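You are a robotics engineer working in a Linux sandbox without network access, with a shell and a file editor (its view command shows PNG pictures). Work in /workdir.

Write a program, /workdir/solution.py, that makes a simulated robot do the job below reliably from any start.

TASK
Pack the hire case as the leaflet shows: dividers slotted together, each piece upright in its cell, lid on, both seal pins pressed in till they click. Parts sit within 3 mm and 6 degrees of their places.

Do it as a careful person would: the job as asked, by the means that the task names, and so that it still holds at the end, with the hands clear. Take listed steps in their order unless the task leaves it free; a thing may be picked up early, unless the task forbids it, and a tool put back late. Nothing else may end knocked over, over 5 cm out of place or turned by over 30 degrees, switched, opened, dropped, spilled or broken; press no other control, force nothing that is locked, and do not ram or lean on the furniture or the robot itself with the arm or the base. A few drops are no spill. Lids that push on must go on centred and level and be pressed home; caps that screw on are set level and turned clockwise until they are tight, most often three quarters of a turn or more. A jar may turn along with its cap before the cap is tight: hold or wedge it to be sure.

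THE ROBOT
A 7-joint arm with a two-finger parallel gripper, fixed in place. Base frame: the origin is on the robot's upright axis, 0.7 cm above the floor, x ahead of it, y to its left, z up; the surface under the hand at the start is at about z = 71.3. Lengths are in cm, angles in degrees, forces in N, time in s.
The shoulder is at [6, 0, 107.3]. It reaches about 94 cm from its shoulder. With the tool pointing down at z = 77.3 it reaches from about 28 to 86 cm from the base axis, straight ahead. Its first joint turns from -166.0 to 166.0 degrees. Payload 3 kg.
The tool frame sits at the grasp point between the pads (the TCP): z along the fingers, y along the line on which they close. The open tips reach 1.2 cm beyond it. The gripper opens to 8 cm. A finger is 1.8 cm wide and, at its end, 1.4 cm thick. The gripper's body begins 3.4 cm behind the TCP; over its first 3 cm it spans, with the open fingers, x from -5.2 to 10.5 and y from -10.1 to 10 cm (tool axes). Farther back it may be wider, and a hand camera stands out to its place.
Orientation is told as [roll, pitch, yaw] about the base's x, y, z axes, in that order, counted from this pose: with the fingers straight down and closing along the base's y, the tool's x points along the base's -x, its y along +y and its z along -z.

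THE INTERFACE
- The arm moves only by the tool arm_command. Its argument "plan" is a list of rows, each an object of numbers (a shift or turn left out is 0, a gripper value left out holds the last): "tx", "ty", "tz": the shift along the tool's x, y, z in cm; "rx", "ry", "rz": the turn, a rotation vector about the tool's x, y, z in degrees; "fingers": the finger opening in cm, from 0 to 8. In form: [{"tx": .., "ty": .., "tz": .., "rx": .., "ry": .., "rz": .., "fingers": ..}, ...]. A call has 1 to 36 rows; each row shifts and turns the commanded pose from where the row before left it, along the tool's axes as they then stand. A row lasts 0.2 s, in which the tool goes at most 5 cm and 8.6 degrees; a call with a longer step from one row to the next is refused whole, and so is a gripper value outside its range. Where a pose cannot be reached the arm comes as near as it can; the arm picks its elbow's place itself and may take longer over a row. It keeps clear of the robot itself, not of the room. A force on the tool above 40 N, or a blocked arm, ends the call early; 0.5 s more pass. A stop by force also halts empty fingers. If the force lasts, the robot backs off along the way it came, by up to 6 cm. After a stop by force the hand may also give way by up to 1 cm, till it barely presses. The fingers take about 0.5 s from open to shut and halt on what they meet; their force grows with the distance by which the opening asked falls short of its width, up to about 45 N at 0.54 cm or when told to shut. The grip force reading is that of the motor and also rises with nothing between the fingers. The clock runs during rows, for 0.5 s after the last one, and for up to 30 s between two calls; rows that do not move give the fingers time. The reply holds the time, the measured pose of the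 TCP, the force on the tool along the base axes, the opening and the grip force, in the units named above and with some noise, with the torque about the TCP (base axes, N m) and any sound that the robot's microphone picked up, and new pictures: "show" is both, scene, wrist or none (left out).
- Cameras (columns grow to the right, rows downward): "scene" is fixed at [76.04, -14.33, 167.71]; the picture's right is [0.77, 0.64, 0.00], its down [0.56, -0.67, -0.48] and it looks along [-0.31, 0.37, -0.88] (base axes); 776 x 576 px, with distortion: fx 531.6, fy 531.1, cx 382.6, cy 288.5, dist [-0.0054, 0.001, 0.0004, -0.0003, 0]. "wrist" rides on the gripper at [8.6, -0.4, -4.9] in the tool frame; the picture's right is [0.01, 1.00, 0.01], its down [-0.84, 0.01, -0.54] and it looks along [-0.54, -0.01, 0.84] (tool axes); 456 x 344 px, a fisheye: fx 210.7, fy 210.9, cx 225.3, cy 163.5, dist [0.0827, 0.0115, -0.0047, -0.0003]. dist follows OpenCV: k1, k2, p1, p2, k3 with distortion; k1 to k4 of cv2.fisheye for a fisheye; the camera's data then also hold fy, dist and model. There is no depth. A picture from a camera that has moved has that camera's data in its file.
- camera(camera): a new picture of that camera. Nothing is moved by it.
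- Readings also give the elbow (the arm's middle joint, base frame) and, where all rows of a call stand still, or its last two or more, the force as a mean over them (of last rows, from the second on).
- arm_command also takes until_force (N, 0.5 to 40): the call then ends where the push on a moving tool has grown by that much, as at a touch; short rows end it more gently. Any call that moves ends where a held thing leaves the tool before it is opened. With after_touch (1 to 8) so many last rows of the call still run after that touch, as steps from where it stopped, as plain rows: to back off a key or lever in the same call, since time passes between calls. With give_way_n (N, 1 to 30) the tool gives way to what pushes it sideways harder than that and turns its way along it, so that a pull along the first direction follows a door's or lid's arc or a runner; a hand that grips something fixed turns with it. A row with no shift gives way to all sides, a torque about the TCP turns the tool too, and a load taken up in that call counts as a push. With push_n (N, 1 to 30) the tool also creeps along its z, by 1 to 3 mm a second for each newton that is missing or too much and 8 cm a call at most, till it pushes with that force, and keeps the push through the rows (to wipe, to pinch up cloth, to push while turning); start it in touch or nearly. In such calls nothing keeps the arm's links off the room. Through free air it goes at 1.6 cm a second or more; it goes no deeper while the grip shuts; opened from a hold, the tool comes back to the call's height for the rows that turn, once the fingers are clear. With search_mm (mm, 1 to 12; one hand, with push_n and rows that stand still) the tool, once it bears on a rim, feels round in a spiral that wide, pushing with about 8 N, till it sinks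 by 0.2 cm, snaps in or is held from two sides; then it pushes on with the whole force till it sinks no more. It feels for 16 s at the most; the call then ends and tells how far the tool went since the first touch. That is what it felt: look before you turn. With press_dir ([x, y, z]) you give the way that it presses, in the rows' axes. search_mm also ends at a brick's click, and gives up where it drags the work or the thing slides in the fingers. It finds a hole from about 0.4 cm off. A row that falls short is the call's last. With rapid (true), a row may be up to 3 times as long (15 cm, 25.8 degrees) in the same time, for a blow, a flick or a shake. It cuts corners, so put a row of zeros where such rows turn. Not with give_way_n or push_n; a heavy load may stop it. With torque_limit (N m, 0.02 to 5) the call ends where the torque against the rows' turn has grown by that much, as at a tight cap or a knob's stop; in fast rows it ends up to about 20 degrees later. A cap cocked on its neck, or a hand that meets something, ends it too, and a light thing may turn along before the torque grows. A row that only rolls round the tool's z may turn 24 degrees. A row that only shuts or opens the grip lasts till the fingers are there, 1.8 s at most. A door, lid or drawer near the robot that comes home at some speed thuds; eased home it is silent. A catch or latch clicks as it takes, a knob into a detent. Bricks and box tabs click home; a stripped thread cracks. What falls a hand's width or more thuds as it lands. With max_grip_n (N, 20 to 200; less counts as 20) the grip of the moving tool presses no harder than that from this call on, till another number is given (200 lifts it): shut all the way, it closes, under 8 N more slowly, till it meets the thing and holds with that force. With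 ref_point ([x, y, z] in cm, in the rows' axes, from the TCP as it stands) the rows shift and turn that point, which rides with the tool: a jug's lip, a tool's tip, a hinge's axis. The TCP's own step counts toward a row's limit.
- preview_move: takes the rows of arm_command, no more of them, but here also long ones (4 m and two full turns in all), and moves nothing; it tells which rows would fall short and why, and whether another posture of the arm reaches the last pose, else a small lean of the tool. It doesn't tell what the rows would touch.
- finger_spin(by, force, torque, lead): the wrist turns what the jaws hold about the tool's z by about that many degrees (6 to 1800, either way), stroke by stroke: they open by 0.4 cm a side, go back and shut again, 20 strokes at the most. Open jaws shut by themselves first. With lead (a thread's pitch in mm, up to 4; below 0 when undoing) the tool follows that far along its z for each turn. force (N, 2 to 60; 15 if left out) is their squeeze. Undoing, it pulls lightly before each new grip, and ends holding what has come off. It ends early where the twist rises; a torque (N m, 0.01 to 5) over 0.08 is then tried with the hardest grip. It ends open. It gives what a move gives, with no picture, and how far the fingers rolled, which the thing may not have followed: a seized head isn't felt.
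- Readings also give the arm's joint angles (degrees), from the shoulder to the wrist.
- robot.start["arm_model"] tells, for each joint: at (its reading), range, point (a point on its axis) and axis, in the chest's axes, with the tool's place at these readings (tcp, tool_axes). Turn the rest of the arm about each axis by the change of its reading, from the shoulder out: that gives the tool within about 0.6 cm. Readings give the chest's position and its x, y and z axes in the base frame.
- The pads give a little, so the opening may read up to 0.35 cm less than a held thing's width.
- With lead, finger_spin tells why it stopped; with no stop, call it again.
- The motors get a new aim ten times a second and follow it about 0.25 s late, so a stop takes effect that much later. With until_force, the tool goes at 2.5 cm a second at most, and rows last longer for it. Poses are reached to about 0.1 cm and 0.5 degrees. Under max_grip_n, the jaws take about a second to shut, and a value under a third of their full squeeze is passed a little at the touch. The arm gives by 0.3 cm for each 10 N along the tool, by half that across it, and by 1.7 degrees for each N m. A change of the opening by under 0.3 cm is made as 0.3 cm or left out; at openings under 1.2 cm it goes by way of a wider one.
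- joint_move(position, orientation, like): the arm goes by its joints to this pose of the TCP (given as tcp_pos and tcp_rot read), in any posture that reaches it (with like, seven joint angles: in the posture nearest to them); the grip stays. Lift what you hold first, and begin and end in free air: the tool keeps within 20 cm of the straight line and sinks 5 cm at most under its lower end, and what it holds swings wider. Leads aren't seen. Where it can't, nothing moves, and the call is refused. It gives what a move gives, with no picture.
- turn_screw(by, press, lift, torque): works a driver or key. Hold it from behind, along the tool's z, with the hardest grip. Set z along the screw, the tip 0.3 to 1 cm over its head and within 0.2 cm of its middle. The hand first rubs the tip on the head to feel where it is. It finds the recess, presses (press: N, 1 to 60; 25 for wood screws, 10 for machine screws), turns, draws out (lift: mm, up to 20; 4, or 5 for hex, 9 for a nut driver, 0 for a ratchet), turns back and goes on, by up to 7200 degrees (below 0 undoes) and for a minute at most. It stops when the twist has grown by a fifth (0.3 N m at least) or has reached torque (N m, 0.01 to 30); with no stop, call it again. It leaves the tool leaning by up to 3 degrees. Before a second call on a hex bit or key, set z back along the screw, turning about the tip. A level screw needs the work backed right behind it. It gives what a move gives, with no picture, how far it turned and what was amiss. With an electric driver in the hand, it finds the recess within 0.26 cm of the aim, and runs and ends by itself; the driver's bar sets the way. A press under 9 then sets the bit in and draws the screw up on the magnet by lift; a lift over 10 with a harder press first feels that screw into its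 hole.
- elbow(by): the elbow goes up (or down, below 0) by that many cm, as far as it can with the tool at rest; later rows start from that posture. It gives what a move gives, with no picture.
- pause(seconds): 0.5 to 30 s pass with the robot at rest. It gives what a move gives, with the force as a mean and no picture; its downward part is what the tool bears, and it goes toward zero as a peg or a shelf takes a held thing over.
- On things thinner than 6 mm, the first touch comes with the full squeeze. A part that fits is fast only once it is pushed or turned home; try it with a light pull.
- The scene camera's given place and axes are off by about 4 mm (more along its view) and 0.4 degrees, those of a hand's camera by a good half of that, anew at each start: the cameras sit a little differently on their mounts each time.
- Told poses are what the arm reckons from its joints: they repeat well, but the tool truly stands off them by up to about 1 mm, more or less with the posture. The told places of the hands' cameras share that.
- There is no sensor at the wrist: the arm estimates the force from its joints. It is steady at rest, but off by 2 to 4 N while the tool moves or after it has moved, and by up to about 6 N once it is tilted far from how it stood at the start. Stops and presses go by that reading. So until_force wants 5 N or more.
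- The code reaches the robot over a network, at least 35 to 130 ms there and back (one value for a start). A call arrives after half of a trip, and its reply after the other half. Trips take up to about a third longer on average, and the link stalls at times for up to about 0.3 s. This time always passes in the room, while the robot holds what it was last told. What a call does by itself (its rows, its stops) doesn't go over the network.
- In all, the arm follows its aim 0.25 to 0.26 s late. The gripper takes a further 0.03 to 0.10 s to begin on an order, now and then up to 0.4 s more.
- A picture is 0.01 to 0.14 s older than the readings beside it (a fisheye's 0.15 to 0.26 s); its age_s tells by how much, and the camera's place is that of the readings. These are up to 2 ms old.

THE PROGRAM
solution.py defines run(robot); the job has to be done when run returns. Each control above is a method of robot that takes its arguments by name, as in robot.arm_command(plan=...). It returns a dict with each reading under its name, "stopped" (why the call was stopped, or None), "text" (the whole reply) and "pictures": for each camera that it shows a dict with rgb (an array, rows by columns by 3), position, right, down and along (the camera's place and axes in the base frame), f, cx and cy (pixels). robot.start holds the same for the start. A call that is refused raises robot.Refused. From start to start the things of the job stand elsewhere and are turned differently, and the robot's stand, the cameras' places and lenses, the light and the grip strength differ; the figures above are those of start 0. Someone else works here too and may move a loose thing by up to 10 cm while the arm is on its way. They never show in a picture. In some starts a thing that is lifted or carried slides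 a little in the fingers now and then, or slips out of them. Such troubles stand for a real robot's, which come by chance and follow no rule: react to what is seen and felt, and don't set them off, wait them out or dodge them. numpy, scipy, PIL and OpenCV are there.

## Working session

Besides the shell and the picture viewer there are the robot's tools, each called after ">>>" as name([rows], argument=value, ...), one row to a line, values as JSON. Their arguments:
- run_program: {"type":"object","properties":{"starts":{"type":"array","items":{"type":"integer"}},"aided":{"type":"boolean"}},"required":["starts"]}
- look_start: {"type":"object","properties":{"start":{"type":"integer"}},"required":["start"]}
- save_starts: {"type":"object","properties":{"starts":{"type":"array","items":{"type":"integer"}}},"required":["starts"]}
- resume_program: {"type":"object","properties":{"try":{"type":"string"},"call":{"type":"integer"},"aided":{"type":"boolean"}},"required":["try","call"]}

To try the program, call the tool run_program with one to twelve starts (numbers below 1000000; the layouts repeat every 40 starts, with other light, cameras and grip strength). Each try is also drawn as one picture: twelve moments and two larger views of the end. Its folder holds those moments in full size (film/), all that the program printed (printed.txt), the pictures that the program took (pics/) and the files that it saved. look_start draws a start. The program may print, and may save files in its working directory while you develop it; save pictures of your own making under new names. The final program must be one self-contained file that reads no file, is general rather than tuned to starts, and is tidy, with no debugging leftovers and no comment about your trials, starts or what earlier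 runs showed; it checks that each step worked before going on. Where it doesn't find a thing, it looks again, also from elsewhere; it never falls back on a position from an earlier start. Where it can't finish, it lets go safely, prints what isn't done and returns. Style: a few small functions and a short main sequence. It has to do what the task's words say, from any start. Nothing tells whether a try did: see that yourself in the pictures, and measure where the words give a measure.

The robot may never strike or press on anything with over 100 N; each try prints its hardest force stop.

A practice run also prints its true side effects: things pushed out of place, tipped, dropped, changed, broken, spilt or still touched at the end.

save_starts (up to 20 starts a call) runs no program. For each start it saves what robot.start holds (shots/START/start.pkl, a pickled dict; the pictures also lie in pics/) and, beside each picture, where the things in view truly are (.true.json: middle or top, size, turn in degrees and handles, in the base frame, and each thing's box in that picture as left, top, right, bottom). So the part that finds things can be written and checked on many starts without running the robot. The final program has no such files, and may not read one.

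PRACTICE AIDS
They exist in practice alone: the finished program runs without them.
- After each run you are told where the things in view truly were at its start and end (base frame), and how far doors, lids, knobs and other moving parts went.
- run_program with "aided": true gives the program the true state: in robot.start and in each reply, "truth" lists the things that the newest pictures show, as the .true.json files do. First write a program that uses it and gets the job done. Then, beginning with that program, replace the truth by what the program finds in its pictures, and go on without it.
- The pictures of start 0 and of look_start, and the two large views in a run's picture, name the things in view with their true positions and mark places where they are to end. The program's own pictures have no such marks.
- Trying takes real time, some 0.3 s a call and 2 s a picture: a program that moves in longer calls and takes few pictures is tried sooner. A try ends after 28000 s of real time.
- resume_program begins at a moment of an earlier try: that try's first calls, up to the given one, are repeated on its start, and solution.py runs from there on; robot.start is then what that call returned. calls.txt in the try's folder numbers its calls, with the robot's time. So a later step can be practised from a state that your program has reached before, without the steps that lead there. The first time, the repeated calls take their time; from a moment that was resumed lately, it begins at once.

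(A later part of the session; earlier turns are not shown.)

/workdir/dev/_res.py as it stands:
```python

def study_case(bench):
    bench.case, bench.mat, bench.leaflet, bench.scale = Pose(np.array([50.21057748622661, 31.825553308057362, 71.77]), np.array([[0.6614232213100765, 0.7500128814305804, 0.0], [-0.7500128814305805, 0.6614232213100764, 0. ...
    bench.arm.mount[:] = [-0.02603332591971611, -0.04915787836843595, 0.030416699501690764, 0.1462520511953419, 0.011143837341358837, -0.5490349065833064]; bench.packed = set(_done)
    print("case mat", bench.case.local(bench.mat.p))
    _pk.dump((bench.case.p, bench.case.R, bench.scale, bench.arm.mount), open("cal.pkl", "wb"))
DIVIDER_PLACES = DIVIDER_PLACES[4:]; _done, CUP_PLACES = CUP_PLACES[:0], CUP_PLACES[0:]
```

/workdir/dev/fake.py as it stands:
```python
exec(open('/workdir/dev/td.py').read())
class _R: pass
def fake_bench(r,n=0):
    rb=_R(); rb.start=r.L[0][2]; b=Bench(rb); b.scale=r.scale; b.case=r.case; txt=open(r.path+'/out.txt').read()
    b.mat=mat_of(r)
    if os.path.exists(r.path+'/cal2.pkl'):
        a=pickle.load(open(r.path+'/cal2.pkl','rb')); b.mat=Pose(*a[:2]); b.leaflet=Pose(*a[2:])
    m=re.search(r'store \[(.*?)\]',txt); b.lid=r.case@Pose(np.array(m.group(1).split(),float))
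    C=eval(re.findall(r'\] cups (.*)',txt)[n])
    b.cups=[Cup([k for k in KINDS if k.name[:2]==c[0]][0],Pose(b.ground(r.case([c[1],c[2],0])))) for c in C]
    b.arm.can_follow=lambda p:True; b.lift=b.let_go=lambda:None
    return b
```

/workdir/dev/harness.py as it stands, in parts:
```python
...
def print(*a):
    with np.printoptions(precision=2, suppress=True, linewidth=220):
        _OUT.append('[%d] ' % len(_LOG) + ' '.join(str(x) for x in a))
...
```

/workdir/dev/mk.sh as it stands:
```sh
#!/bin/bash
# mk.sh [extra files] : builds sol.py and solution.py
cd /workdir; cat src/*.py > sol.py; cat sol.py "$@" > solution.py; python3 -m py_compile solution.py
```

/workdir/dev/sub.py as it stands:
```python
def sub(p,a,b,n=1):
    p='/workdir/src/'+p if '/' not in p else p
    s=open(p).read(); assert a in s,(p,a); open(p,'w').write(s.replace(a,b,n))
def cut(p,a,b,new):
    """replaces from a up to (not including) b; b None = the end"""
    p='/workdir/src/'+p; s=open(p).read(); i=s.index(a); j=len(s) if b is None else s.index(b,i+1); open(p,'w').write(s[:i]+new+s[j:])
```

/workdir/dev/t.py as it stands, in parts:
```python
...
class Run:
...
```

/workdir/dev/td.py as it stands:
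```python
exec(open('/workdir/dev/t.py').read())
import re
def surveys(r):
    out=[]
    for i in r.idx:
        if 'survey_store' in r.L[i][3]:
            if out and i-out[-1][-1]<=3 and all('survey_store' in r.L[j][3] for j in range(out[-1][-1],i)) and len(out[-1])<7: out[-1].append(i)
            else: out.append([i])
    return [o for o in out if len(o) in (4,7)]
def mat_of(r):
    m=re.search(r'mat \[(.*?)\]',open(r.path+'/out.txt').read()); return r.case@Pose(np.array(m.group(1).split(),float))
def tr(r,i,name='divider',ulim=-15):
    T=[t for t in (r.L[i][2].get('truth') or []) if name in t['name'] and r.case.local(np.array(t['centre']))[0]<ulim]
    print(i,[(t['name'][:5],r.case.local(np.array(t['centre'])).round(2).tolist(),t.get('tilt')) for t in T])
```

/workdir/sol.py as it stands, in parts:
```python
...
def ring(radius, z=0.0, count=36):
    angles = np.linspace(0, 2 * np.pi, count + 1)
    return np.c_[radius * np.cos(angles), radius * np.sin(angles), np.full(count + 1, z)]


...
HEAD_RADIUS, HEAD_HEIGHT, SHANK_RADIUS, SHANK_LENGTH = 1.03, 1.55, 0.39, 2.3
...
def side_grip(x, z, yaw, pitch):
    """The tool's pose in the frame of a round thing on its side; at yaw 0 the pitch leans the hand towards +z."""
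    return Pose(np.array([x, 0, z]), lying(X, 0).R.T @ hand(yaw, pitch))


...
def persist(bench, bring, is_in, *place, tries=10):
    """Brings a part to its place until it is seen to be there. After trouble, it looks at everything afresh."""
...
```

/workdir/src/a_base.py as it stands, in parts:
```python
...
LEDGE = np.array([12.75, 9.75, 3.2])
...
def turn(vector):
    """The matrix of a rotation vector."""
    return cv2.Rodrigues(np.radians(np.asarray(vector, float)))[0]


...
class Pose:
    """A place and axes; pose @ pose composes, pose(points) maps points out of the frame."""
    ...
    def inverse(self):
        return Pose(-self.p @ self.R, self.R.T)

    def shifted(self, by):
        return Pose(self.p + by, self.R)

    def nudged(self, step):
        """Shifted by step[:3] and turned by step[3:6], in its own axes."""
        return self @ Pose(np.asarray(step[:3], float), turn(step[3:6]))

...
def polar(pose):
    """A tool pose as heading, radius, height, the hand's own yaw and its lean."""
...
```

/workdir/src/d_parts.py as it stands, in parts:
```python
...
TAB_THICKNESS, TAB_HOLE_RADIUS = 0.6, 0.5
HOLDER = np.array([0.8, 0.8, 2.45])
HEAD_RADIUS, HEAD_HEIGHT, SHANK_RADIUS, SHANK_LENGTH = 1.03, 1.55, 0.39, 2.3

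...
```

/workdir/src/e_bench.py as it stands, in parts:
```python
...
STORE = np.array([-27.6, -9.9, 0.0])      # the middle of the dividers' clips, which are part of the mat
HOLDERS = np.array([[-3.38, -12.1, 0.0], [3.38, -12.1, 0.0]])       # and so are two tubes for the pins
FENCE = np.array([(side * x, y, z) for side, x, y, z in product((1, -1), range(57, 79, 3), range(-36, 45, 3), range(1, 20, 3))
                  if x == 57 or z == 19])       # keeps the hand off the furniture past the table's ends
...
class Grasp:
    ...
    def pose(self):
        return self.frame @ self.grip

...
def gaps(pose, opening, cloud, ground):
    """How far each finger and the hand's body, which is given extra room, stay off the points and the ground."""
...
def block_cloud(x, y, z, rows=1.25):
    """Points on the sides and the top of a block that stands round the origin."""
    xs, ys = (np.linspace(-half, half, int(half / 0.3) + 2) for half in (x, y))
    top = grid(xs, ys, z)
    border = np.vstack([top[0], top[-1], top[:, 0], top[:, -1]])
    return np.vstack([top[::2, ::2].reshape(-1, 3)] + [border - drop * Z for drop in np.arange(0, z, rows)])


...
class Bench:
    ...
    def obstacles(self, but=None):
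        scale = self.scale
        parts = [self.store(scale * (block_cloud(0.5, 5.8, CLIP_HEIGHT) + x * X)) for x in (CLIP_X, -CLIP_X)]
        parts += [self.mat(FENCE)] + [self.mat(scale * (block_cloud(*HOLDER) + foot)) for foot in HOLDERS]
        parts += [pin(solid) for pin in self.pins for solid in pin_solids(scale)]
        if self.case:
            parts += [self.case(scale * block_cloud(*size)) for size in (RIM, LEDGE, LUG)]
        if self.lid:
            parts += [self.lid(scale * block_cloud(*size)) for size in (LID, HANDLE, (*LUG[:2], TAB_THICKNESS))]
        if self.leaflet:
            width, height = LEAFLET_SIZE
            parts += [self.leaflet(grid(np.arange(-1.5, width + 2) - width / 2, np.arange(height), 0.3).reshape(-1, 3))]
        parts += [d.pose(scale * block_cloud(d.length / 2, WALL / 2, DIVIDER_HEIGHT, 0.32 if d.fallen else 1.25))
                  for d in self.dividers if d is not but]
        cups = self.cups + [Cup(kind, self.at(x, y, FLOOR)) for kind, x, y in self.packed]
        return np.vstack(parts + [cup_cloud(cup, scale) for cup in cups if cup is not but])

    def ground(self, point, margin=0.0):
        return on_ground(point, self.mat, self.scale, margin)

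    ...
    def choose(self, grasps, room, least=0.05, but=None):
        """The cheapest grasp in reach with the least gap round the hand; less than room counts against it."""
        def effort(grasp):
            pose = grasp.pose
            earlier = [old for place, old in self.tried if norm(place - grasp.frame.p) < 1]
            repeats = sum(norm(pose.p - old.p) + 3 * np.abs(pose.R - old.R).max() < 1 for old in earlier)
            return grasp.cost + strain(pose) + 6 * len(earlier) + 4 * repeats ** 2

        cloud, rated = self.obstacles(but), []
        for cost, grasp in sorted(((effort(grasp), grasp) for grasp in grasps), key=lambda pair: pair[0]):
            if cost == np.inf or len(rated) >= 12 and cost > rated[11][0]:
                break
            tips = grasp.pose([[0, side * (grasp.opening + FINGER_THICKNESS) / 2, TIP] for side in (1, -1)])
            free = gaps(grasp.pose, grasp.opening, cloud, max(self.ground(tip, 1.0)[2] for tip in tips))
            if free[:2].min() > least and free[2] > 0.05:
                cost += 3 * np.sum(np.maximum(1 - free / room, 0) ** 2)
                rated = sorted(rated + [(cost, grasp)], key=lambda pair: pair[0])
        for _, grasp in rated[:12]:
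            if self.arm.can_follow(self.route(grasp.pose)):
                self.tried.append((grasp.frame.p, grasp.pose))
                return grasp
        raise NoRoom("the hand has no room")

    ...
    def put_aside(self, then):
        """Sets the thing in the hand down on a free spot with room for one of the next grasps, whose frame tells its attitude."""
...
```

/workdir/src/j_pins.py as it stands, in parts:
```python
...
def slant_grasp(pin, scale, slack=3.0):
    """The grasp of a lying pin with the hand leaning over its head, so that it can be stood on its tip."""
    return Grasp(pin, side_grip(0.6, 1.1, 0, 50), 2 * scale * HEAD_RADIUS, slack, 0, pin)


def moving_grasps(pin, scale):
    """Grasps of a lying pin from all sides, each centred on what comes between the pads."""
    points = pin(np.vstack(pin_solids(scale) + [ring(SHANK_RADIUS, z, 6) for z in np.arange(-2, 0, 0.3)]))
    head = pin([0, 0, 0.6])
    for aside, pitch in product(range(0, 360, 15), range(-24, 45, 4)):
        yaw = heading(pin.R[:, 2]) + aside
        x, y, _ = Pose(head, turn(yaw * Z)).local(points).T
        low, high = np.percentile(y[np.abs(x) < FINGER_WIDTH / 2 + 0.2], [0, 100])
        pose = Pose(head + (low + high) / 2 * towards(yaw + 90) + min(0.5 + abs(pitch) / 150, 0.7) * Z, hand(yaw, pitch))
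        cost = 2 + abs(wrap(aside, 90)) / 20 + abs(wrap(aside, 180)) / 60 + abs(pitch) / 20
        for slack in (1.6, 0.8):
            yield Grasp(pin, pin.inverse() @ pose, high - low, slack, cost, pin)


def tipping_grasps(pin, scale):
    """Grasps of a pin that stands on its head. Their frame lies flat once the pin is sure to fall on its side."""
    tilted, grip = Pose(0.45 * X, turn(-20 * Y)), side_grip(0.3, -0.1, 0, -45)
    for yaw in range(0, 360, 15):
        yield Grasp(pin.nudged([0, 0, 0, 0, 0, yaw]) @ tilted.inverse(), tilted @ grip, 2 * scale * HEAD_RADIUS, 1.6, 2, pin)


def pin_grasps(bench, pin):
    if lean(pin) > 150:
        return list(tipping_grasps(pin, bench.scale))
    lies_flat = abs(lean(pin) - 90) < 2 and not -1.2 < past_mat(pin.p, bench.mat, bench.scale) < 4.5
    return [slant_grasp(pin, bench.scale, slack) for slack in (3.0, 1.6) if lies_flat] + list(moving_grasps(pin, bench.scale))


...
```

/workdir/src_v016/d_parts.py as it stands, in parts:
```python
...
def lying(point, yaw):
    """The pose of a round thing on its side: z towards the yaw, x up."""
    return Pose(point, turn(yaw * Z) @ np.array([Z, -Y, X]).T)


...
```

View /tmp/a.png

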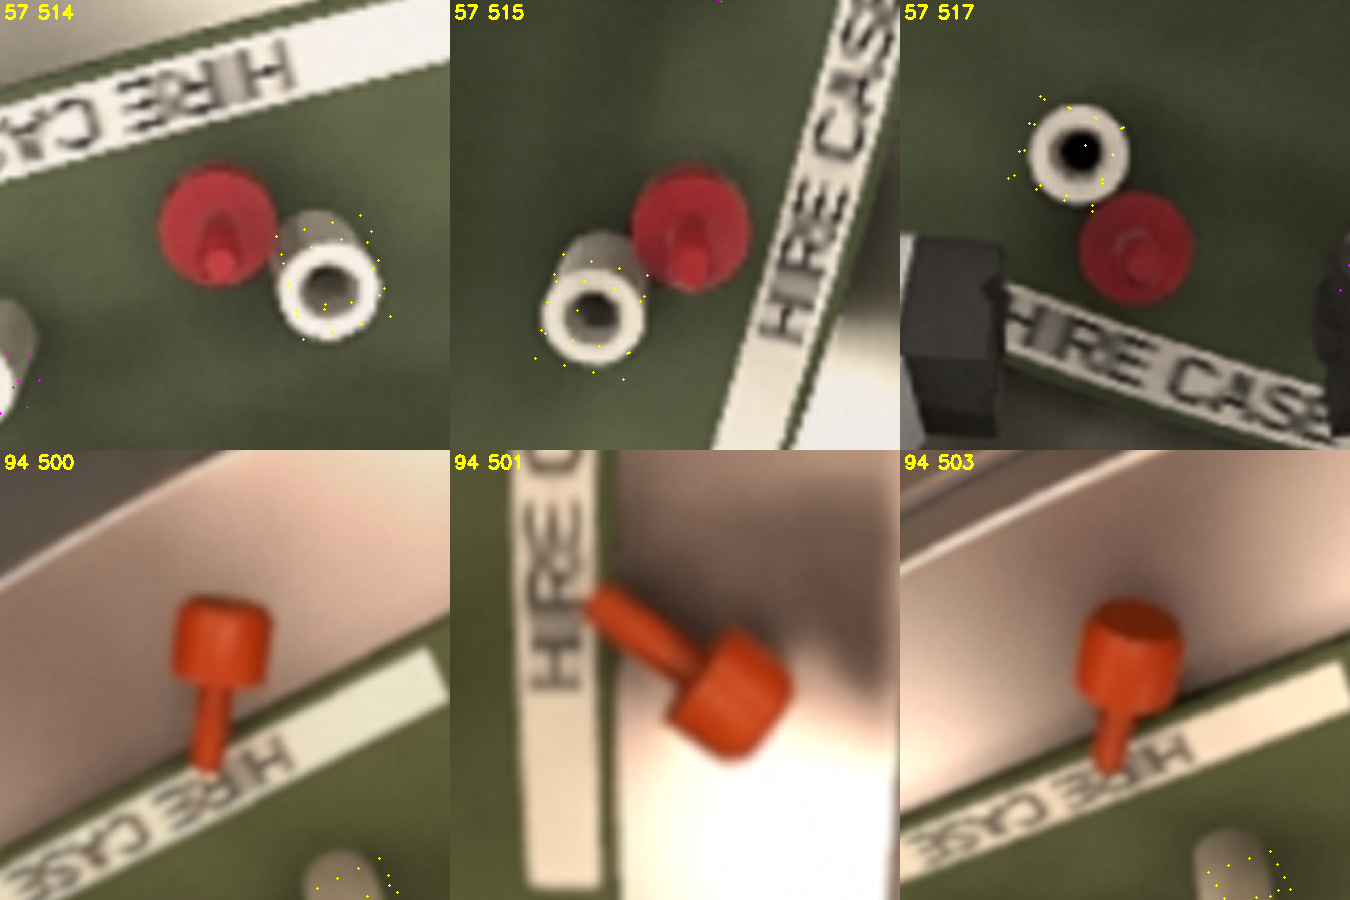

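```bash
cd /workdir && python3 - <<'E'
exec(open('dev/sub.py').read())
sub('d_parts.py','HOLDER = np.array([0.8, 0.8, 2.45])\n','')
sub('e_bench.py','HOLDERS = np.array([[-3.38, -12.1, 0.0], [3.38, -12.1, 0.0]])       # and so are two tubes for the pins',
 'TUBES = np.vstack([ring(0.8, z, 12) + [x, -12.1, 0] for x in (-3.38, 3.38) for z in (0.6, 1.2, 1.8, 2.45)])     # so are these')
sub('e_bench.py','parts += [self.mat(FENCE)] + [self.mat(scale * (block_cloud(*HOLDER) + foot)) for foot in HOLDERS]','parts += [self.mat(FENCE), self.mat(scale * TUBES)]')
sub('e_bench.py','self.ground(tip, 1.0)','self.ground(tip, 1.3)')
sub('j_pins.py','''        for slack in (1.6, 0.8):
            yield Grasp(pin, pin.inverse() @ pose, high - low, slack, cost, pin)''','''        for slack, rise in ((1.6, 0), (0.8, 0), (1.6, 0.45)):
            yield Grasp(pin, pin.inverse() @ pose.shifted(rise * Z), high - low, slack, cost + 4 * rise, pin)''')
cut('j_pins.py','    tilted, grip = Pose(0.45','def pin_grasps','''    tilted = Pose(0.45 * X, turn(-20 * Y))
    for yaw, pitch in product(range(0, 360, 15), (-45, -32, -20)):
        yield Grasp(pin.nudged([0, 0, 0, 0, 0, yaw]) @ tilted.inverse(), tilted @ side_grip(0.3, -0.1, 0, pitch),
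                    2 * scale * HEAD_RADIUS, 1.6, 5 + pitch / 15, pin)


''')
E
grep -n "def side_grip" -A8 src/*.py; grep -n "def lying" -A5 src/*.py; grep -n "def on_ground" -B6 -A6 src/*.py; dev/mk.sh dev/harness.py
cat > /tmp/c57.py <<'E'
exec(open('/workdir/dev/t.py').read())
exec(open('/workdir/dev/fake.py').read())
r=Run('033_start57'); b=fake_bench(r); b.cups=[]; b.lid=b.at(0,0,3.2)
for at in ([-4.6,-17.85],[-6.2,-14.9],[-8.1,-16.8],[-6.2,-18.7],[-3,-11.2],[-1.2,-16.8],[2.2,-15.6],[-20,-14],[14,-4]):
    pin=r.case@Pose(np.array(at+[1.58]),turn(180*X)); b.pins=[pin]; b.tried=[]
    try: g=b.choose(pin_grasps(b,pin),.6,-.5)
    except NoRoom: print(at,'no room'); continue
    print(at,polar(g.pose).round(),round(g.cost,1),gaps(g.pose,g.opening,b.obstacles(),b.mat.p[2]).round(2))
    b.held=g; b.pins=[]; b.put_aside([slant_grasp(lying(b.scale * Z, 0), b.scale)]); print('     ',gaps(b.held.pose,g.opening,b.obstacles(),b.mat.p[2]).round(2))
E
python3 /tmp/c57.py
```

```text
src/h_cups.py:52:def side_grip(x, z, yaw, pitch):
src/h_cups.py-53-    """The tool's pose in the frame of a round thing on its side; at yaw 0 the pitch leans the hand towards +z."""
src/h_cups.py-54-    return Pose(np.array([x, 0, z]), lying(X, 0).R.T @ hand(yaw, pitch))
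src/h_cups.py-55-
src/h_cups.py-56-
src/h_cups.py-57-def standing_grasps(cup, scale):
src/h_cups.py-58-    """Grasps of the part that stands out of the case. A leaning hand reaches farther, most when it stays short."""
src/h_cups.py-59-    lowest = scale * (RIM[2] - FLOOR) + 0.25
src/h_cups.py-60-    for pitch, short in [(pitch, 0) for pitch in (0, 15, -15, 28, -28, 40)] + [(44, 0.4), (48, 0.8), (54, 1.3)]:
src/c_cups.py:76:def lying(point, yaw):
src/c_cups.py-77-    """The pose of a round thing on its side: z towards the yaw, x up."""
src/c_cups.py-78-    return Pose(point, turn(yaw * Z) @ np.array([Z, -Y, X]).T)
src/c_cups.py-79-
src/c_cups.py-80-
src/c_cups.py-81-STANDING = [Pose(0 * Z)]
--
src/h_cups.py:67:def lying_grasps(cup, scale, in_the_open):
src/h_cups.py-68-    """Grasps of a lying cup. A hand that leans far over its mouth can stand it up; any other can only move it."""
src/h_cups.py-69-    righting = [(0, 52, 6), (180, -30, 6.5), (180, -20, 7.5)] * int(in_the_open)
src/h_cups.py-70-    moving = [(yaw, pitch, DETOUR + abs(pitch) / 20) for yaw, pitch in product((0, 180), (0, 20, -15, 40, 55))]
src/h_cups.py-71-    for (yaw, pitch, cost), slack in product(righting + moving, (2.6, 1.0)):
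src/h_cups.py-72-        grip = side_grip(0.2, scale * cup.kind.height - 1.8, yaw, pitch)
src/c_cups.py-113-
src/c_cups.py-114-
src/c_cups.py-115-def past_mat(point, mat, scale):
src/c_cups.py-116-    return outside(*mat.local(point).T[:2], scale * MAT_SIZE / 2)
src/c_cups.py-117-
src/c_cups.py-118-
src/c_cups.py:119:def on_ground(point, mat, scale, margin=0.0):
src/c_cups.py-120-    """The point below this one on the mat, widened by the margin, or on the table."""
src/c_cups.py-121-    return flat(point) + (mat.p[2] - MAT_THICKNESS * (past_mat(point, mat, scale) > margin)) * Z
src/c_cups.py-122-
src/c_cups.py-123-
src/c_cups.py-124-def nearest_views(views, point, count):
src/c_cups.py-125-    showing = [view for view in views if view.shows(view.project(point))] or views
[-4.6, -17.85] [ 44.  48.  75. 192.   9. -44.] 2.0 [-0.02  0.62  1.78]
  aside [ 29.867 -15.749   1.02 ] [  9.  60.  75.  32.  13. -21.]
      [1.27 1.27 6.06]
[-6.2, -14.9] [ 46.  51.  75. 160. -15. -42.] 2.0 [0.78 0.61 1.09]
  aside [ 29.867 -15.749   1.02 ] [  9.  60.  75.  32.  13. -21.]
      [1.27 1.27 6.06]
[-8.1, -16.8] [ 49.  50.  75. 112. -42. -17.] 2.0 [0.78 0.31 0.36]
  aside [ 29.867 -15.749   1.02 ] [  9.  60.  75.  32.  13. -21.]
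      [1.27 1.27 6.06]
[-6.2, -18.7] [ 47.  48.  75. 159. -16. -42.] 2.0 [0.75 0.78 1.78]
  aside [ 29.867 -15.749   1.02 ] [  9.  60.  75.  32.  13. -21.]
      [1.27 1.27 6.06]
[-3, -11.2] [ 42.  55.  75. 179.  -1. -45.] 2.0 [0.42 0.42 0.07]
  aside [ 29.867 -15.749   1.02 ] [  9.  60.  75.  32.  13. -21.]
      [1.27 1.27 6.06]
[-1.2, -16.8] [  40.   49.   75. -134.   32.  -31.] 2.0 [ 0.78 -0.25  0.48]
  aside [ 29.867 -15.749   1.02 ] [  9.  60.  75.  32.  13. -21.]
      [1.27 1.27 6.06]
[2.2, -15.6] [ 37.  51.  75. 184.   3. -45.] 2.0 [-0.29  0.78  1.52]
  aside [ 29.867 -15.749   1.02 ] [  9.  60.  75.  32.  13. -21.]
      [1.27 1.27 6.06]
[-20, -14] [ 60.  56.  75.  56. -37.  25.] 2.0 [0.78 0.56 1.04]
  aside [ 29.867 -15.749   1.02 ] [  9.  60.  75.  32.  13. -21.]
      [1.27 1.27 6.06]
[14, -4] [ 27.  64.  75. -91.  45.  -0.] 2.0 [-0.22 -0.33  0.58]
  aside [ 29.867 -15.749   1.02 ] [  9.  60.  75.  32.  13. -21.]
      [1.27 1.27 6.06]
```

```bash
cd /workdir && python3 - <<'E'
exec(open('dev/sub.py').read())
sub('j_pins.py','(-45, -32, -20)','(-45, -58, -70)')
sub('j_pins.py','5 + pitch / 15','-1 - pitch / 15')
E
dev/mk.sh dev/harness.py; python3 /tmp/c57.py
```

```text
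[-4.6, -17.85] [ 44.  48.  75. 192.   9. -44.] 2.0 [-0.02  0.62  1.78]
  aside [ 29.867 -15.749   1.02 ] [  9.  60.  75.  32.  13. -21.]
      [1.27 1.27 6.06]
[-6.2, -14.9] [ 46.  51.  75. 160. -15. -42.] 2.0 [0.78 0.61 1.09]
  aside [ 29.867 -15.749   1.02 ] [  9.  60.  75.  32.  13. -21.]
      [1.27 1.27 6.06]
[-8.1, -16.8] [ 49.  50.  75. 112. -42. -17.] 2.0 [0.78 0.31 0.36]
  aside [ 29.867 -15.749   1.02 ] [  9.  60.  75.  32.  13. -21.]
      [1.27 1.27 6.06]
[-6.2, -18.7] [ 47.  48.  75. 159. -16. -42.] 2.0 [0.75 0.78 1.78]
  aside [ 29.867 -15.749   1.02 ] [  9.  60.  75.  32.  13. -21.]
      [1.27 1.27 6.06]
[-3, -11.2] [ 42.  55.  75. 179.  -1. -32.] 2.9 [0.44 0.44 0.96]Traceback (most recent call last):
  File "/tmp/c57.py", line 9, in <module>
    b.held=g; b.pins=[]; b.put_aside([slant_grasp(lying(b.scale * Z, 0), b.scale)]); print('     ',gaps(b.held.pose,g.opening,b.obstacles(),b.mat.p[2]).round(2))
                         ~~~~~~~~~~~^^^^^^^^^^^^^^^^^^^^^^^^^^^^^^^^^^^^^^^^^^^^^^^
  File "/workdir/sol.py", line 1332, in put_aside
    self.held = self.choose([replace(held, frame=at, cost=abs(by) / 15) for by, at in turns.items()], 0.1, -1)
                ~~~~~~~~~~~^^^^^^^^^^^^^^^^^^^^^^^^^^^^^^^^^^^^^^^^^^^^^^^^^^^^^^^^^^^^^^^^^^^^^^^^^^^^^^^^^^^
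  File "/workdir/sol.py", line 1230, in choose
    raise NoRoom("the hand has no room")
sol.NoRoom: the hand has no room
```

```bash
cd /workdir && python3 - <<'E'
exec(open('dev/sub.py').read())
cut('j_pins.py','    tilted = Pose(0.45','def pin_grasps','''    tilted = Pose(0.45 * X, turn(-20 * Y))
    for yaw, attitude in product(range(0, 360, 15), ((0, -45), (180, 72))):
        frame = pin.nudged([0, 0, 0, 0, 0, yaw]) @ tilted.inverse()
        yield Grasp(frame, tilted @ side_grip(0.3, -0.1, *attitude), 2 * scale * HEAD_RADIUS, 1.6, 2, pin)


''')
E
dev/mk.sh dev/harness.py; python3 /tmp/c57.py
```

```text
[-4.6, -17.85] [ 44.  48.  75.  27.   8. -16.] 2 [0.13 0.54 1.19]
  aside [ 29.867 -15.749   1.02 ] [  9.  60.  75. -28.  25.  46.]
      [1.35 1.35 0.32]
[-6.2, -14.9] [ 46.  51.  75.  10.   3. -18.] 2 [0.8  0.55 1.08]
  aside [ 29.867 -15.749   1.02 ] [  9.  60.  75. -28.  25.  46.]
      [1.35 1.35 0.32]
[-8.1, -16.8] [ 49.  50.  75. 112. -42. -17.] 2 [0.78 0.31 0.36]
  aside [ 29.867 -15.749   1.02 ] [  9.  60.  75.  32.  13. -21.]
      [1.27 1.27 6.06]
[-6.2, -18.7] [ 46.  48.  75.  10.   3. -18.] 2 [0.8  0.8  1.19]
  aside [ 29.867 -15.749   1.02 ] [  9.  60.  75. -28.  25.  46.]
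      [1.35 1.35 0.32]
[-3, -11.2] [ 42.  55.  75. 179.  -1. -45.] 2 [0.42 0.42 0.07]
  aside [ 29.867 -15.749   1.02 ] [  9.  60.  75.  32.  13. -21.]
      [1.27 1.27 6.06]
[-1.2, -16.8] [ 41.  49.  75. -30.  -9. -16.] 2 [-0.25  0.06  0.68]
  aside [ 29.867 -15.749   1.02 ] [  9.  60.  75. -28.  25.  46.]
      [1.35 1.35 0.32]
[2.2, -15.6] [ 37.  51.  75. -11.  -3. -18.] 2 [ 0.8  -0.1   1.19]
  aside [ 29.867 -15.749   1.02 ] [  9.  60.  75. -28.  25.  46.]
      [1.35 1.35 0.32]
[-20, -14] [ 60.  56.  75.  56. -37.  25.] 2 [0.78 0.56 1.04]
  aside [ 29.867 -15.749   1.02 ] [  9.  60.  75.  32.  13. -21.]
      [1.27 1.27 6.06]
[14, -4] [ 27.  64.  75. -91.  45.  -0.] 2 [-0.22 -0.33  0.58]
  aside [ 29.867 -15.749   1.02 ] [  9.  60.  75.  32.  13. -21.]
      [1.27 1.27 6.06]
```

```bash
cd /workdir && python3 - <<'E'
exec(open('dev/sub.py').read())
cut('j_pins.py','    tilted = Pose(0.45','def pin_grasps','''    tilted = Pose(0.45 * X, turn(-20 * Y))
    holds = [(side_grip(0.3, -0.1, 0, -45), HEAD_RADIUS, 2), (side_grip(0.2, -2.3, 180, 76), SHANK_RADIUS, 3)]
    for yaw, (grip, radius, cost) in product(range(0, 360, 15), holds):
        yield Grasp(pin.nudged([0, 0, 0, 0, 0, yaw]) @ tilted.inverse(), tilted @ grip, 2 * scale * radius, 1.6, cost, pin)


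''')
E
dev/mk.sh dev/harness.py; python3 /tmp/c57.py; cat dev/res.py; sed -n 505,520p runs/033_start57/calls.txt | cut -c1-150; cat dev/cn.py
```

```text
[-4.6, -17.85] [ 44.  49.  77.  42.   9. -10.] 3 [0.8  0.62 0.53]
  aside [ 25.787 -15.737   1.02 ] [ 14.  56.  76. 147. -30. -47.]
      [4.11 4.11 0.98]
[-6.2, -14.9] [ 46.  51.  75. 160. -15. -42.] 2 [0.78 0.61 1.09]
  aside [ 29.867 -15.749   1.02 ] [  9.  60.  75.  32.  13. -21.]
      [1.27 1.27 6.06]
[-8.1, -16.8] [ 49.  50.  75. 112. -42. -17.] 2 [0.78 0.31 0.36]
  aside [ 29.867 -15.749   1.02 ] [  9.  60.  75.  32.  13. -21.]
      [1.27 1.27 6.06]
[-6.2, -18.7] [ 47.  48.  75. 159. -16. -42.] 2 [0.75 0.78 1.78]
  aside [ 29.867 -15.749   1.02 ] [  9.  60.  75.  32.  13. -21.]
      [1.27 1.27 6.06]
[-3, -11.2] [ 42.  55.  77.  -1.  -0. -14.] 3 [0.36 0.36 0.58]
  aside [ 25.787 -15.737   1.02 ] [ 14.  56.  76. 147. -30. -47.]
      [4.11 4.11 0.98]
[-1.2, -16.8] [ 41.  50.  77. -30.  -7. -12.] 3 [0.22 0.8  1.02]
  aside [ 25.787 -15.737   1.02 ] [ 14.  56.  76. 147. -30. -47.]
      [4.11 4.11 0.98]
[2.2, -15.6] [ 37.  51.  77. -26.  -6. -13.] 3 [0.8  0.3  0.44]
  aside [ 25.787 -15.737   1.02 ] [ 14.  56.  76. 147. -30. -47.]
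      [4.11 4.11 0.98]
[-20, -14] [ 60.  56.  75.  56. -37.  25.] 2 [0.78 0.56 1.04]
  aside [ 29.867 -15.749   1.02 ] [  9.  60.  75.  32.  13. -21.]
      [1.27 1.27 6.06]
[14, -4] [ 27.  64.  77. 104.  14.   3.] 3 [-0.13  0.11  0.51]
  aside [ 25.787 -15.737   1.02 ] [ 14.  56.  76. 147. -30. -47.]
      [4.11 4.11 0.98]
# usage: res.py RUN ndividers_done ncups_done [lid_done]
exec(open('/workdir/dev/td.py').read())
r=Run(sys.argv[1]); nd,nc=int(sys.argv[2]),int(sys.argv[3]); mat=mat_of(r); leaf='None'
P=lambda q:'Pose(np.array(%r), np.array(%r))'%(q.p.tolist(),q.R.tolist())
if os.path.exists(r.path+'/cal2.pkl'):
    a=pickle.load(open(r.path+'/cal2.pkl','rb')); mat=Pose(*a[:2]); leaf=P(Pose(*a[2:]))
open('/workdir/dev/_res.py','w').write(f'''
def study_table(bench):
    bench.case, bench.mat, bench.leaflet, bench.scale = {P(r.case)}, {P(mat)}, {leaf}, {float(r.scale)}
    bench.arm.mount[:] = {r.mount.tolist()}; bench.packed = set(_done)
    print("case mat", bench.case.local(bench.mat.p))
    _pk.dump((bench.case.p, bench.case.R, bench.scale, bench.arm.mount), open("cal.pkl", "wb"))
DIVIDER_PLACES = DIVIDER_PLACES[{nd}:]; _done, CUP_PLACES = CUP_PLACES[:{nc}], CUP_PLACES[{nc}:]
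''')
505 1238.7 s arm_command
506 1240.3 s arm_command
507 1243.6 s arm_command
508 1249.0 s arm_command
509 1250.2 s arm_command
510 1252.1 s arm_command
511 1256.5 s arm_command
512 1258.2 s arm_command
513 1262.8 s arm_command
514 1265.3 s arm_command
515 1270.9 s arm_command
516 1271.3 s preview_move
517 1279.1 s arm_command
518 1282.1 s arm_command
519 1284.0 s arm_command
520 1287.3 s arm_command
import sys,pickle
for a in sys.argv[1:]:
    run,i=a.split(':'); L=pickle.load(open(f'/workdir/runs/{run}/log.pkl','rb')); t=L[int(i)][2]['clock']
    print(a,t,min(((abs(float(l.split()[1])-t),l.strip()) for l in open(f'/workdir/runs/{run}/calls.txt') if l[0].isdigit()))[1])
```

```bash
cd /workdir && cat src/i_lid.py src/h_cups.py
```

```text
# ---------------------------------------------------------------- step 4: the lid

def lid_grasps(lid, scale):
    """Grasps of the handle by its sides or, less good, by its ends."""
    for yaw, pitch in product((0, 90, 180, 270), (3, 12, -12, 24, 36)):
        grip = Pose((scale * (LID[2] + 0.5) + TIP) * Z, hand(yaw, pitch))
        by_ends = yaw in (90, 270)
        yield Grasp(lid, grip, 2 * scale * HANDLE[0 if by_ends else 1], 2.4, abs(pitch) / 12 + 4 * by_ends)


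def take_lid(bench):
    """Lifts the lid by its handle, first drawing its tab out from under the case's ledge."""
    arm, scale = bench.arm, bench.scale
    area = Pose(flat(bench.lid.p) + bench.mat.p[2] * Z)
    views = [bench.look_at(area([0, 0, 4]), distance, yaw) for distance, yaw in ((32, 70), (25, 0))]
    fit = find_lid(views, area, scale)
    print("lid", bench.case.local(fit.pose.p), round(wrap(fit.pose.yaw - bench.case.yaw, 180)), round(lean(fit.pose), 1), round(fit.support, 2))  #D
    if fit.support < 0.4:
        raise Trouble("the lid isn't to be seen")
    bench.lid = fit.pose
    grasp = bench.choose(lid_grasps(fit.pose, scale), 0.3)
    views.append(bench.look_from(bench.above(grasp.pose, 15), fingers=8))
    fit = refine(views, fit.pose, lid_model(scale), (0.3, 0.3, 0.1, 0.5, 0.5, 1), (3, 2))
    if refine(views[-1:], fit.pose, lid_model(scale), (0.1, 0.1), (2,)).support < 0.4:
        raise Trouble("the lid has moved")
    bench.go(bench.above(grasp.pose, 11), fingers=grasp.opening)
    bench.take(replace(grasp, frame=fit.pose))
    for step in (0.8 * Z, 3 * unit(flat(fit.pose.p - bench.case.p)), 4 * Z):
        arm.feel(within_reach(arm.aim.shifted(step)), 10)
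    bench.go(bench.above(arm.aim, 20))


def bring_lid(bench):
    bench.track_case([bench.look_at(bench.case([0, 0, 4]), 22, yaw) for yaw in (-80, 80)])
    take_lid(bench)
    places = [bench.at(0, 0, LEDGE[2], yaw) for yaw in (0, 180)]
    place = min(places, key=lambda place: abs(wrap(place.yaw - bench.load().yaw)) / 90 + strain(place @ bench.held.grip))
    bench.go((place @ bench.held.grip).shifted(7 * Z), lowest=20)
    if not bench.seat(place, 1.6, 0.7):
        raise Trouble("the lid doesn't go on")
    bench.release(2.4)


def lid_is_on(bench):
    place = bench.at(0, 0, LEDGE[2])
    views = [bench.look_at(bench.case([0, 0, 6]), 22, yaw) for yaw in (90, 0)]
    fit = refine(views, place, lid_model(bench.scale), (0.3, 0.3, 0.3, 2, 2, 1), (5, 3, 2))
    print("  lid on", place.local(fit.pose.p), turn_vector(place.R.T @ fit.pose.R), round(fit.support, 2))  #D
    if fit.support > 0.55:
        bench.lid = fit.pose
    return fit.support > 0.55 and norm(fit.pose.p - place.p) < 0.5 and lean(fit.pose) < 1.8


def close_case(bench):
    persist(bench, bring_lid, lid_is_on)


# ---------------------------------------------------------------- step 3: the pieces

CUP_PLACES = ([(VOTIVE, x, 0) for x in (-9, -3, 3, 9)] + [(SHOT, x, y) for y in (6, -6) for x in (-3, 3)]
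              + [(POT, x, y) for y in (6, -6) for x in (-9, 9)])
TABLE_SPOTS = ((-30, -15), (-8, -17), (14, -17), (36, -17), (36, 6), (16, 8), (-8, 8))


def examine_cup(bench, hint):
    """The cup that close views make of a doubtful one, or None. A lying one is looked at from both ends as well."""
    kind, scale, middle = hint.kind, bench.scale, bench.ground(hint.pose([0, 0, 3]))
    views = [bench.look_at(middle + 2 * Z, 21, yaw, 25) for yaw in (-60, 45, 150)]
    lain = islice(cup_hints(views, middle + grid(*[np.arange(-3, 3, 0.3)] * 2), kind, LYING, scale), 1)
    cups = [fit_standing(views, kind, Pose(middle), bench.mat, scale)] + [fit_lying(views, kind, c.pose, scale) for c in lain]
    if kind is SHOT:
        fit = refine(views, reverse(cups[0].pose, kind, scale), cup_model(kind, scale), (0.3, 0.3), (3, 2))
        cups.append(Cup(kind, fit.pose, fit.support - 0.03))
    print("  examined", kind.name, bench.case.local(middle)[:2], round(lean(hint.pose)), round(hint.support, 2), [(round(lean(c.pose)), round(wrap(heading(c.pose.R[:, 2]) - bench.case.yaw)), round(float(c.support), 2)) for c in cups])  #D
    cup = max(cups, key=lambda cup: cup.support)
    if on_its_side(cup.pose) and cup.support > 0.36:
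        ends = [Pose(cup.pose([0, 0, 3]), turn((heading(cup.pose.R[:, 2]) + yaw) * Z)) for yaw in (0, 180)]
        cup = fit_lying(views + [bench.look_along(end, 21, 42) for end in ends], kind, cup.pose, scale)
        print("  ends", bench.case.local(cup.pose.p), round(lean(cup.pose)), round(wrap(heading(cup.pose.R[:, 2]) - bench.case.yaw)), round(float(cup.support), 2))  #D
    return cup if cup.support > (0.42 if lean(cup.pose) > 45 else 0.32) else None


def survey_cups(bench):
    """Finds the loose cups: the plain ones first and, while some of a kind are missing, doubtful and lying ones."""
    scale = bench.scale
    views = [bench.look_at(bench.at(x, y).p, 27) for x, y in TABLE_SPOTS]
    spots = bench.case(grid(np.arange(-40, 54, 0.45), np.arange(-29, 26, 0.45), -0.2))
    standing, bench.cups = find_cups(views, spots, bench.mat, scale), []
    for kind in KINDS:
        missing = 4 - sum(packed is kind for packed, _, _ in bench.packed)
        hints = chain([cup for cup in standing if cup.kind is kind], islice(cup_hints(views, spots, kind, LYING, scale), 12))
        while missing and (cup := next(hints, None)):
            loose = outside(*bench.case.local(cup.pose([0, 0, 3]))[:2], scale * RIM) > 1
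            if loose and all(apart(cup.pose, other.pose) > 3.8 for other in bench.cups):
                plain = cup.support > 0.4 and lean(cup.pose) < 45
                if plain or (cup := examine_cup(bench, cup)):
                    bench.cups.append(cup)
                    missing -= 1
    print("cups", [(c.kind.name[:2], *bench.case.local(c.pose.p)[:2].round(1).tolist(), round(lean(c.pose)), round(float(c.support), 2)) for c in bench.cups])  #D


def survey_table(bench):
    survey_cups(bench)
    survey_pins(bench, 2)


def side_grip(x, z, yaw, pitch):
    """The tool's pose in the frame of a round thing on its side; at yaw 0 the pitch leans the hand towards +z."""
    return Pose(np.array([x, 0, z]), lying(X, 0).R.T @ hand(yaw, pitch))


def standing_grasps(cup, scale):
    """Grasps of the part that stands out of the case. A leaning hand reaches farther, most when it stays short."""
    lowest = scale * (RIM[2] - FLOOR) + 0.25
    for pitch, short in [(pitch, 0) for pitch in (0, 15, -15, 28, -28, 40)] + [(44, 0.4), (48, 0.8), (54, 1.3)]:
        height = lowest + TIP * np.cos(np.radians(pitch)) + FINGER_WIDTH / 2 * np.sin(np.radians(abs(pitch)))
        for yaw, slack in product(range(0, 360, 15), (2.6, 1.0)):
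            grip = Pose((height - short / 2) * Z + short * towards(yaw), hand(yaw, pitch))
            yield Grasp(cup.pose, grip, 2 * scale * CUP_RADIUS, slack, abs(pitch) / 12 + 3 * short + DETOUR * (short > 1), cup)


def lying_grasps(cup, scale, in_the_open):
    """Grasps of a lying cup. A hand that leans far over its mouth can stand it up; any other can only move it."""
    righting = [(0, 52, 6), (180, -30, 6.5), (180, -20, 7.5)] * int(in_the_open)
    moving = [(yaw, pitch, DETOUR + abs(pitch) / 20) for yaw, pitch in product((0, 180), (0, 20, -15, 40, 55))]
    for (yaw, pitch, cost), slack in product(righting + moving, (2.6, 1.0)):
        grip = side_grip(0.2, scale * cup.kind.height - 1.8, yaw, pitch)
        yield Grasp(cup.pose, grip, 2 * scale * (CUP_RADIUS - 0.1), slack, cost, cup)


def laying_grasps(cup, scale):
    """Grasps of a cup that is upside down, by which it can be laid on its side."""
    for yaw, slack in product(range(0, 360, 15), (2.6, 1.0)):
        frame = cup.pose.nudged([0, 0, 0, 0, 0, yaw])
        yield Grasp(frame, side_grip(0.2, 2.0, 0, -30), 2 * scale * (CUP_RADIUS - 0.1), slack, DETOUR, cup)


def cup_grasps(bench, cup):
    """Which end of a lying cup is its foot is sure only where nothing hides that end."""
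    if not on_its_side(cup.pose):
        return (standing_grasps if lean(cup.pose) < 90 else laying_grasps)(cup, bench.scale)
    cloud = bench.obstacles(but=cup)
    return lying_grasps(cup, bench.scale, norm(cloud - cup.pose([0, 0, -1.5]) - 2 * Z).min() > 2)


def choose_cup(bench, kind):
    """The handiest grasp of a cup of this kind or, where there is no room for any, of the nearest other cup."""
    if not any(cup.kind is kind for cup in bench.cups):
        survey_table(bench)
    wanted = [cup for cup in bench.cups if cup.kind is kind]
    if not wanted:
        raise Trouble(f"no {kind.name} is to be seen")
    with suppress(NoRoom):
        return bench.choose([grasp for cup in wanted for grasp in cup_grasps(bench, cup)], 1.2)
    others = {cup: min(apart(cup.pose, one.pose) for one in wanted) for cup in bench.cups if cup not in wanted}
    return bench.choose([replace(grasp, cost=grasp.cost + distance / 2) for cup, distance in others.items() if distance < 16
                         for grasp in cup_grasps(bench, cup)], 1.2)


def pick_cup(bench, grasp):
    """Closes on a cup after a look whether it is still there."""
    kind = grasp.thing.kind
    view = bench.look_from(bench.above(grasp.pose, 13), fingers=grasp.opening)
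    level = (0, 0.3, 0.3) if on_its_side(grasp.frame) else (0.3, 0.3)
    fit = refine([view], grasp.frame, cup_model(kind, bench.scale), level, (5, 3, 2))
    print(kind.name, bench.case.local(grasp.frame.p), round(lean(grasp.frame)), "grasp", polar(grasp.pose)[[1, 3, 4, 5]].round(), grasp.slack, "relook", (fit.pose.p - grasp.frame.p)[:2], round(fit.support, 2))  #D
    if fit.support < 0.25 or norm(fit.pose.p - grasp.frame.p) > 0.6:
        raise Trouble(f"the {kind.name} has moved")
    bench.take(replace(grasp, frame=fit.pose))
    bench.cups.remove(grasp.thing)
    bench.draw_in(kind.height if on_its_side(grasp.frame) else CUP_RADIUS)


def take_cup(bench, kind):
    """Gets a cup of this kind into the hand, first standing it up or clearing the way where that is needed."""
    for _ in range(8):
        grasp = choose_cup(bench, kind)
        pick_cup(bench, grasp)
        upright, detour = lean(grasp.frame) < 45, grasp.cost >= DETOUR
        if grasp.thing.kind is kind and upright and not detour:
            return bench.lift()
        attitude = LYING[0] if detour and not upright else STANDING[0]
        place = bench.put_aside(list(islice(cup_grasps(bench, replace(grasp.thing, pose=attitude)), 0, 6, 2)))
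        cup = examine_cup(bench, replace(grasp.thing, pose=place))
        bench.cups = bench.cups + [cup] if cup else []
    raise Trouble(f"no {kind.name} can be made to stand ready")


def diagonal(bench, grasp, foot):
    """The grasp, moved to a cup in a cell and turned so that the fingers come between its neighbours."""
    across = heading(grasp.grip.R[:, 1]) - bench.case.yaw
    frames = [Pose(foot + 0.5 * Z, turn((yaw - across) * Z)) for yaw in (45, 135, 225, 315)]
    best = bench.choose([replace(grasp, frame=frame, slack=1.2) for frame in frames], 1.0, -0.4)
    return replace(best, frame=Pose(foot, best.frame.R))


def bring_cup(bench, kind, x, y):
    take_cup(bench, kind)
    put = diagonal(bench, bench.held, bench.at(x, y, FLOOR).p)
    bench.go(bench.above(put.pose, 13), lowest=13)
    if bench.set_down(put.frame) > 2:
        raise Trouble(f"the {kind.name} doesn't go into its cell")
    bench.release()


def cup_is_in(bench, kind, x, y):
    """Looks into a cell and centres the cup that stands there."""
    for tolerance in (0.14, 0.16, 0.19, 0.23, 0.28):
        view = bench.look_at(bench.at(x, y, kind.height).p, 14, polar(bench.arm.aim)[3], 0)
        bench.track_case([view])
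        cell = bench.at(x, y, FLOOR)
        guesses = [cell] + [cell.shifted(0.45 * towards(yaw)) for yaw in range(0, 360, 60)]
        fit = best_fit([view], guesses, mouth_model(kind, bench.scale), (0.3, 0.3), (4, 3, 2))
        print("  seen", cell.local(fit.pose.p)[:2], round(fit.support, 2))  #D
        if fit.support < 0.58:
            return False
        bench.packed.add((kind, x, y))
        if norm(fit.pose.p - cell.p) < tolerance:
            return True
        grasp = diagonal(bench, next(cup_grasps(bench, Cup(kind, fit.pose))), fit.pose.p)
        bench.go(grasp.pose.shifted(4 * Z), fingers=grasp.opening)
        bench.take(grasp)
        bench.set_down(Pose(cell.p, grasp.frame.R))
        bench.release()
    raise Trouble(f"the {kind.name} doesn't stay in the middle of its cell")


def pack_cups(bench):
    survey_cups(bench)
    for place in CUP_PLACES:
        persist(bench, bring_cup, cup_is_in, *place)
```

```bash
cd /workdir
python3 dev/res.py 033_start57 5 12 && cat > dev/res_pins.py <<'E'

def pack_dividers(bench): pass
def pack_cups(bench): pass
def close_case(bench): bench.lid = bench.at(0, 0, LEDGE[2])
def seal_case(bench):
    persist(bench, bring_pin, pin_is_in, 1)
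E
dev/mk.sh dev/_res.py dev/res_pins.py dev/harness.py
```

```text
(no output)
```

>>> resume_program(try="033_start57", call=512, aided=true)

```text
start 57: the program ran to its end; ended at 1258 s after 0 calls; force stops 0; side effects: none; picture: runs/034_start57/film.png
truly, at the start (base frame, cm): long divider middle [27.9, 56.6, 75.4], turned 132.0 degrees; long divider middle [29.9, 59.7, 75.4], turned -50.0 degrees; short divider middle [21.9, 52.8, 75.4], turned 131.0 degrees; short divider middle [23.9, 54.5, 75.4], turned 131.0 degrees; short divider middle [25.9, 56.3, 75.4], turned 131.0 degrees; shot glass middle [84.9, 21.3, 76.5], turned -55.0 degrees; shot glass middle [66.5, 11.5, 76.5], turned 28.0 degrees; shot glass middle [77.0, 41.3, 76.3], turned -70.0 degrees; shot glass middle [77.8, 34.7, 76.5], turned -56.0 degrees; votive glass middle [66.1, 21.9, 76.4], turned 31.0 degrees; votive glass middle [73.7, 19.3, 76.4], turned -27.0 degrees; votive glass middle [49.6, 20.8, 76.4], turned -30.0 degrees; votive glass middle [59.5, 17.9, 76.4], turned -145.0 degrees; sauce pot middle [68.1, -4.5, 76.0], turned -137.0 degrees; sauce pot middle [71.0, 2.8, 76.3], turned -58.0 degrees; sauce pot middle [76.7, 7.1, 76.3], turned 136.0 degrees
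truly, at the end (base frame, cm): long divider middle [59.5, 44.2, 75.8], turned 131.0 degrees; long divider middle [54.9, 40.1, 75.8], turned -49.0 degrees; short divider middle [57.3, 42.2, 75.8], turned 41.0 degrees; short divider middle [53.3, 46.8, 75.8], turned 41.0 degrees; short divider middle [61.3, 37.6, 75.8], turned 42.0 degrees; shot glass middle [50.6, 40.5, 76.9], turned -28.0 degrees; shot glass middle [59.9, 48.5, 76.9], turned 55.0 degrees; shot glass middle [54.6, 35.9, 76.9], turned -149.0 degrees; shot glass middle [63.9, 43.9, 76.9], turned -44.0 degrees; votive glass middle [63.3, 35.2, 76.8], turned 57.0 degrees; votive glass middle [59.2, 39.9, 76.8], turned 30.0 degrees; votive glass middle [55.2, 44.6, 76.8], turned -24.0 degrees; votive glass middle [51.2, 49.2, 76.8], turned -117.0 degrees; sauce pot middle [58.6, 31.3, 76.7], turned -26.0 degrees; sauce pot middle [55.8, 53.1, 76.7], turned -23.0 degrees; sauce pot middle [67.9, 39.3, 76.7], turned 177.0 degrees
ceback (most recent call last):
  File "solution.py", line 2174, in run
    _run(_Spy(robot))
    ~~~~^^^^^^^^^^^^^
  File "solution.py", line 2122, in run
    bench = Bench(robot)
  File "solution.py", line 1128, in __init__
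    self.arm = Arm(robot)
               ~~~^^^^^^^
  File "solution.py", line 288, in __init__
    self.eye = self.pose.local(np.array(robot.start["pictures"]["wrist"]["position"]))
                                        ~~~~~~~~~~~~~~~~~~~~~~~^^^^^^^^^
KeyError: 'wrist'

cpu 0 calls 1 pics 0
```

>>> resume_program(try="033_start57", call=513, aided=true)

```text
start 57: the program ran to its end; ended at 1406 s after 60 calls; force stops 0; side effects: none; picture: runs/035_start57/film.png
truly, at the start (base frame, cm): long divider middle [27.9, 56.6, 75.4], turned 132.0 degrees; long divider middle [29.9, 59.7, 75.4], turned -50.0 degrees; short divider middle [21.9, 52.8, 75.4], turned 131.0 degrees; short divider middle [23.9, 54.5, 75.4], turned 131.0 degrees; short divider middle [25.9, 56.3, 75.4], turned 131.0 degrees; shot glass middle [84.9, 21.3, 76.5], turned -55.0 degrees; shot glass middle [66.5, 11.5, 76.5], turned 28.0 degrees; shot glass middle [77.0, 41.3, 76.3], turned -70.0 degrees; shot glass middle [77.8, 34.7, 76.5], turned -56.0 degrees; votive glass middle [66.1, 21.9, 76.4], turned 31.0 degrees; votive glass middle [73.7, 19.3, 76.4], turned -27.0 degrees; votive glass middle [49.6, 20.8, 76.4], turned -30.0 degrees; votive glass middle [59.5, 17.9, 76.4], turned -145.0 degrees; sauce pot middle [68.1, -4.5, 76.0], turned -137.0 degrees; sauce pot middle [71.0, 2.8, 76.3], turned -58.0 degrees; sauce pot middle [76.7, 7.1, 76.3], turned 136.0 degrees
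truly, at the end (base frame, cm): long divider middle [59.6, 44.2, 75.8], turned 131.0 degrees; long divider middle [55.0, 40.2, 75.8], turned -49.0 degrees; short divider middle [57.3, 42.2, 75.8], turned 42.0 degrees; short divider middle [53.3, 46.8, 75.8], turned 41.0 degrees; short divider middle [61.3, 37.6, 75.8], turned 42.0 degrees; shot glass middle [50.6, 40.5, 76.9], turned -28.0 degrees; shot glass middle [59.9, 48.5, 76.9], turned 55.0 degrees; shot glass middle [54.6, 35.9, 76.9], turned -149.0 degrees; shot glass middle [63.9, 43.9, 76.9], turned -44.0 degrees; votive glass middle [63.3, 35.3, 76.8], turned 58.0 degrees; votive glass middle [59.2, 40.0, 76.8], turned 30.0 degrees; votive glass middle [55.2, 44.6, 76.8], turned -24.0 degrees; votive glass middle [51.2, 49.2, 76.8], turned -117.0 degrees; sauce pot middle [58.7, 31.3, 76.7], turned -26.0 degrees; sauce pot middle [55.9, 53.1, 76.7], turned -23.0 degrees; sauce pot middle [67.9, 39.3, 76.7], turned 178.0 degrees
cpu 4 calls 61 pics 11
```

```bash
cd /workdir && ls -d runs/03[4-9]*; cat runs/035_start57/out.txt
```

```text
runs/034_start57
runs/035_start57
[1] case mat [-2.75 -4.43  0.  ]
[4] pin [ -4.39 -18.1    1.58] -41 180 0.74
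[6]   grasp [ 1.42  0.   -2.09] [ 44.  48.  77.  31.   7. -12.] 0.8 1.6 3 relook [-0.03  0.04  0.  ] 0.93
[11]   aside [ 25.79 -15.74   1.02] [ 14.  56.  76. 147. -30. -47.]
[16]   down [-0.09 -0.07 -0.04] [0.05 0.2  0.  ] 0.69
[22] pin [ 25.3  -15.82   1.02] 29 90 0.97
[24]   grasp [0.6 0.  1.1] [ 12.  58.  75. -32.  27.  42.] 2.1 3.0 0 relook [ 0.   -0.08  0.02] 1.0
[33]   down [-0.03 -0.06  1.72] [-0.08 -0.3  -0.25] 1.98
[37]   down [ 0.01 -0.06  1.72] [-0.15 -0.1  -0.19] 1.98
[41]   down [-0.04 -0.02  2.42] [-0.15 -0.1  -0.19] 1.98
[45]   down [ 0.02 -0.09  1.82] [-0.23 -0.1  -0.13] 1.98
[49]   down [0.07 0.03 0.77] [-0.23 -0.1  -0.13] 1.98
[52]   seen [ 0.13 -0.23  0.87] 1.0
[56]   pressed [ 0.05 -0.01 -0.04] snap
[57] The case is packed and sealed.
cpu 4 calls 61 pics 11
```

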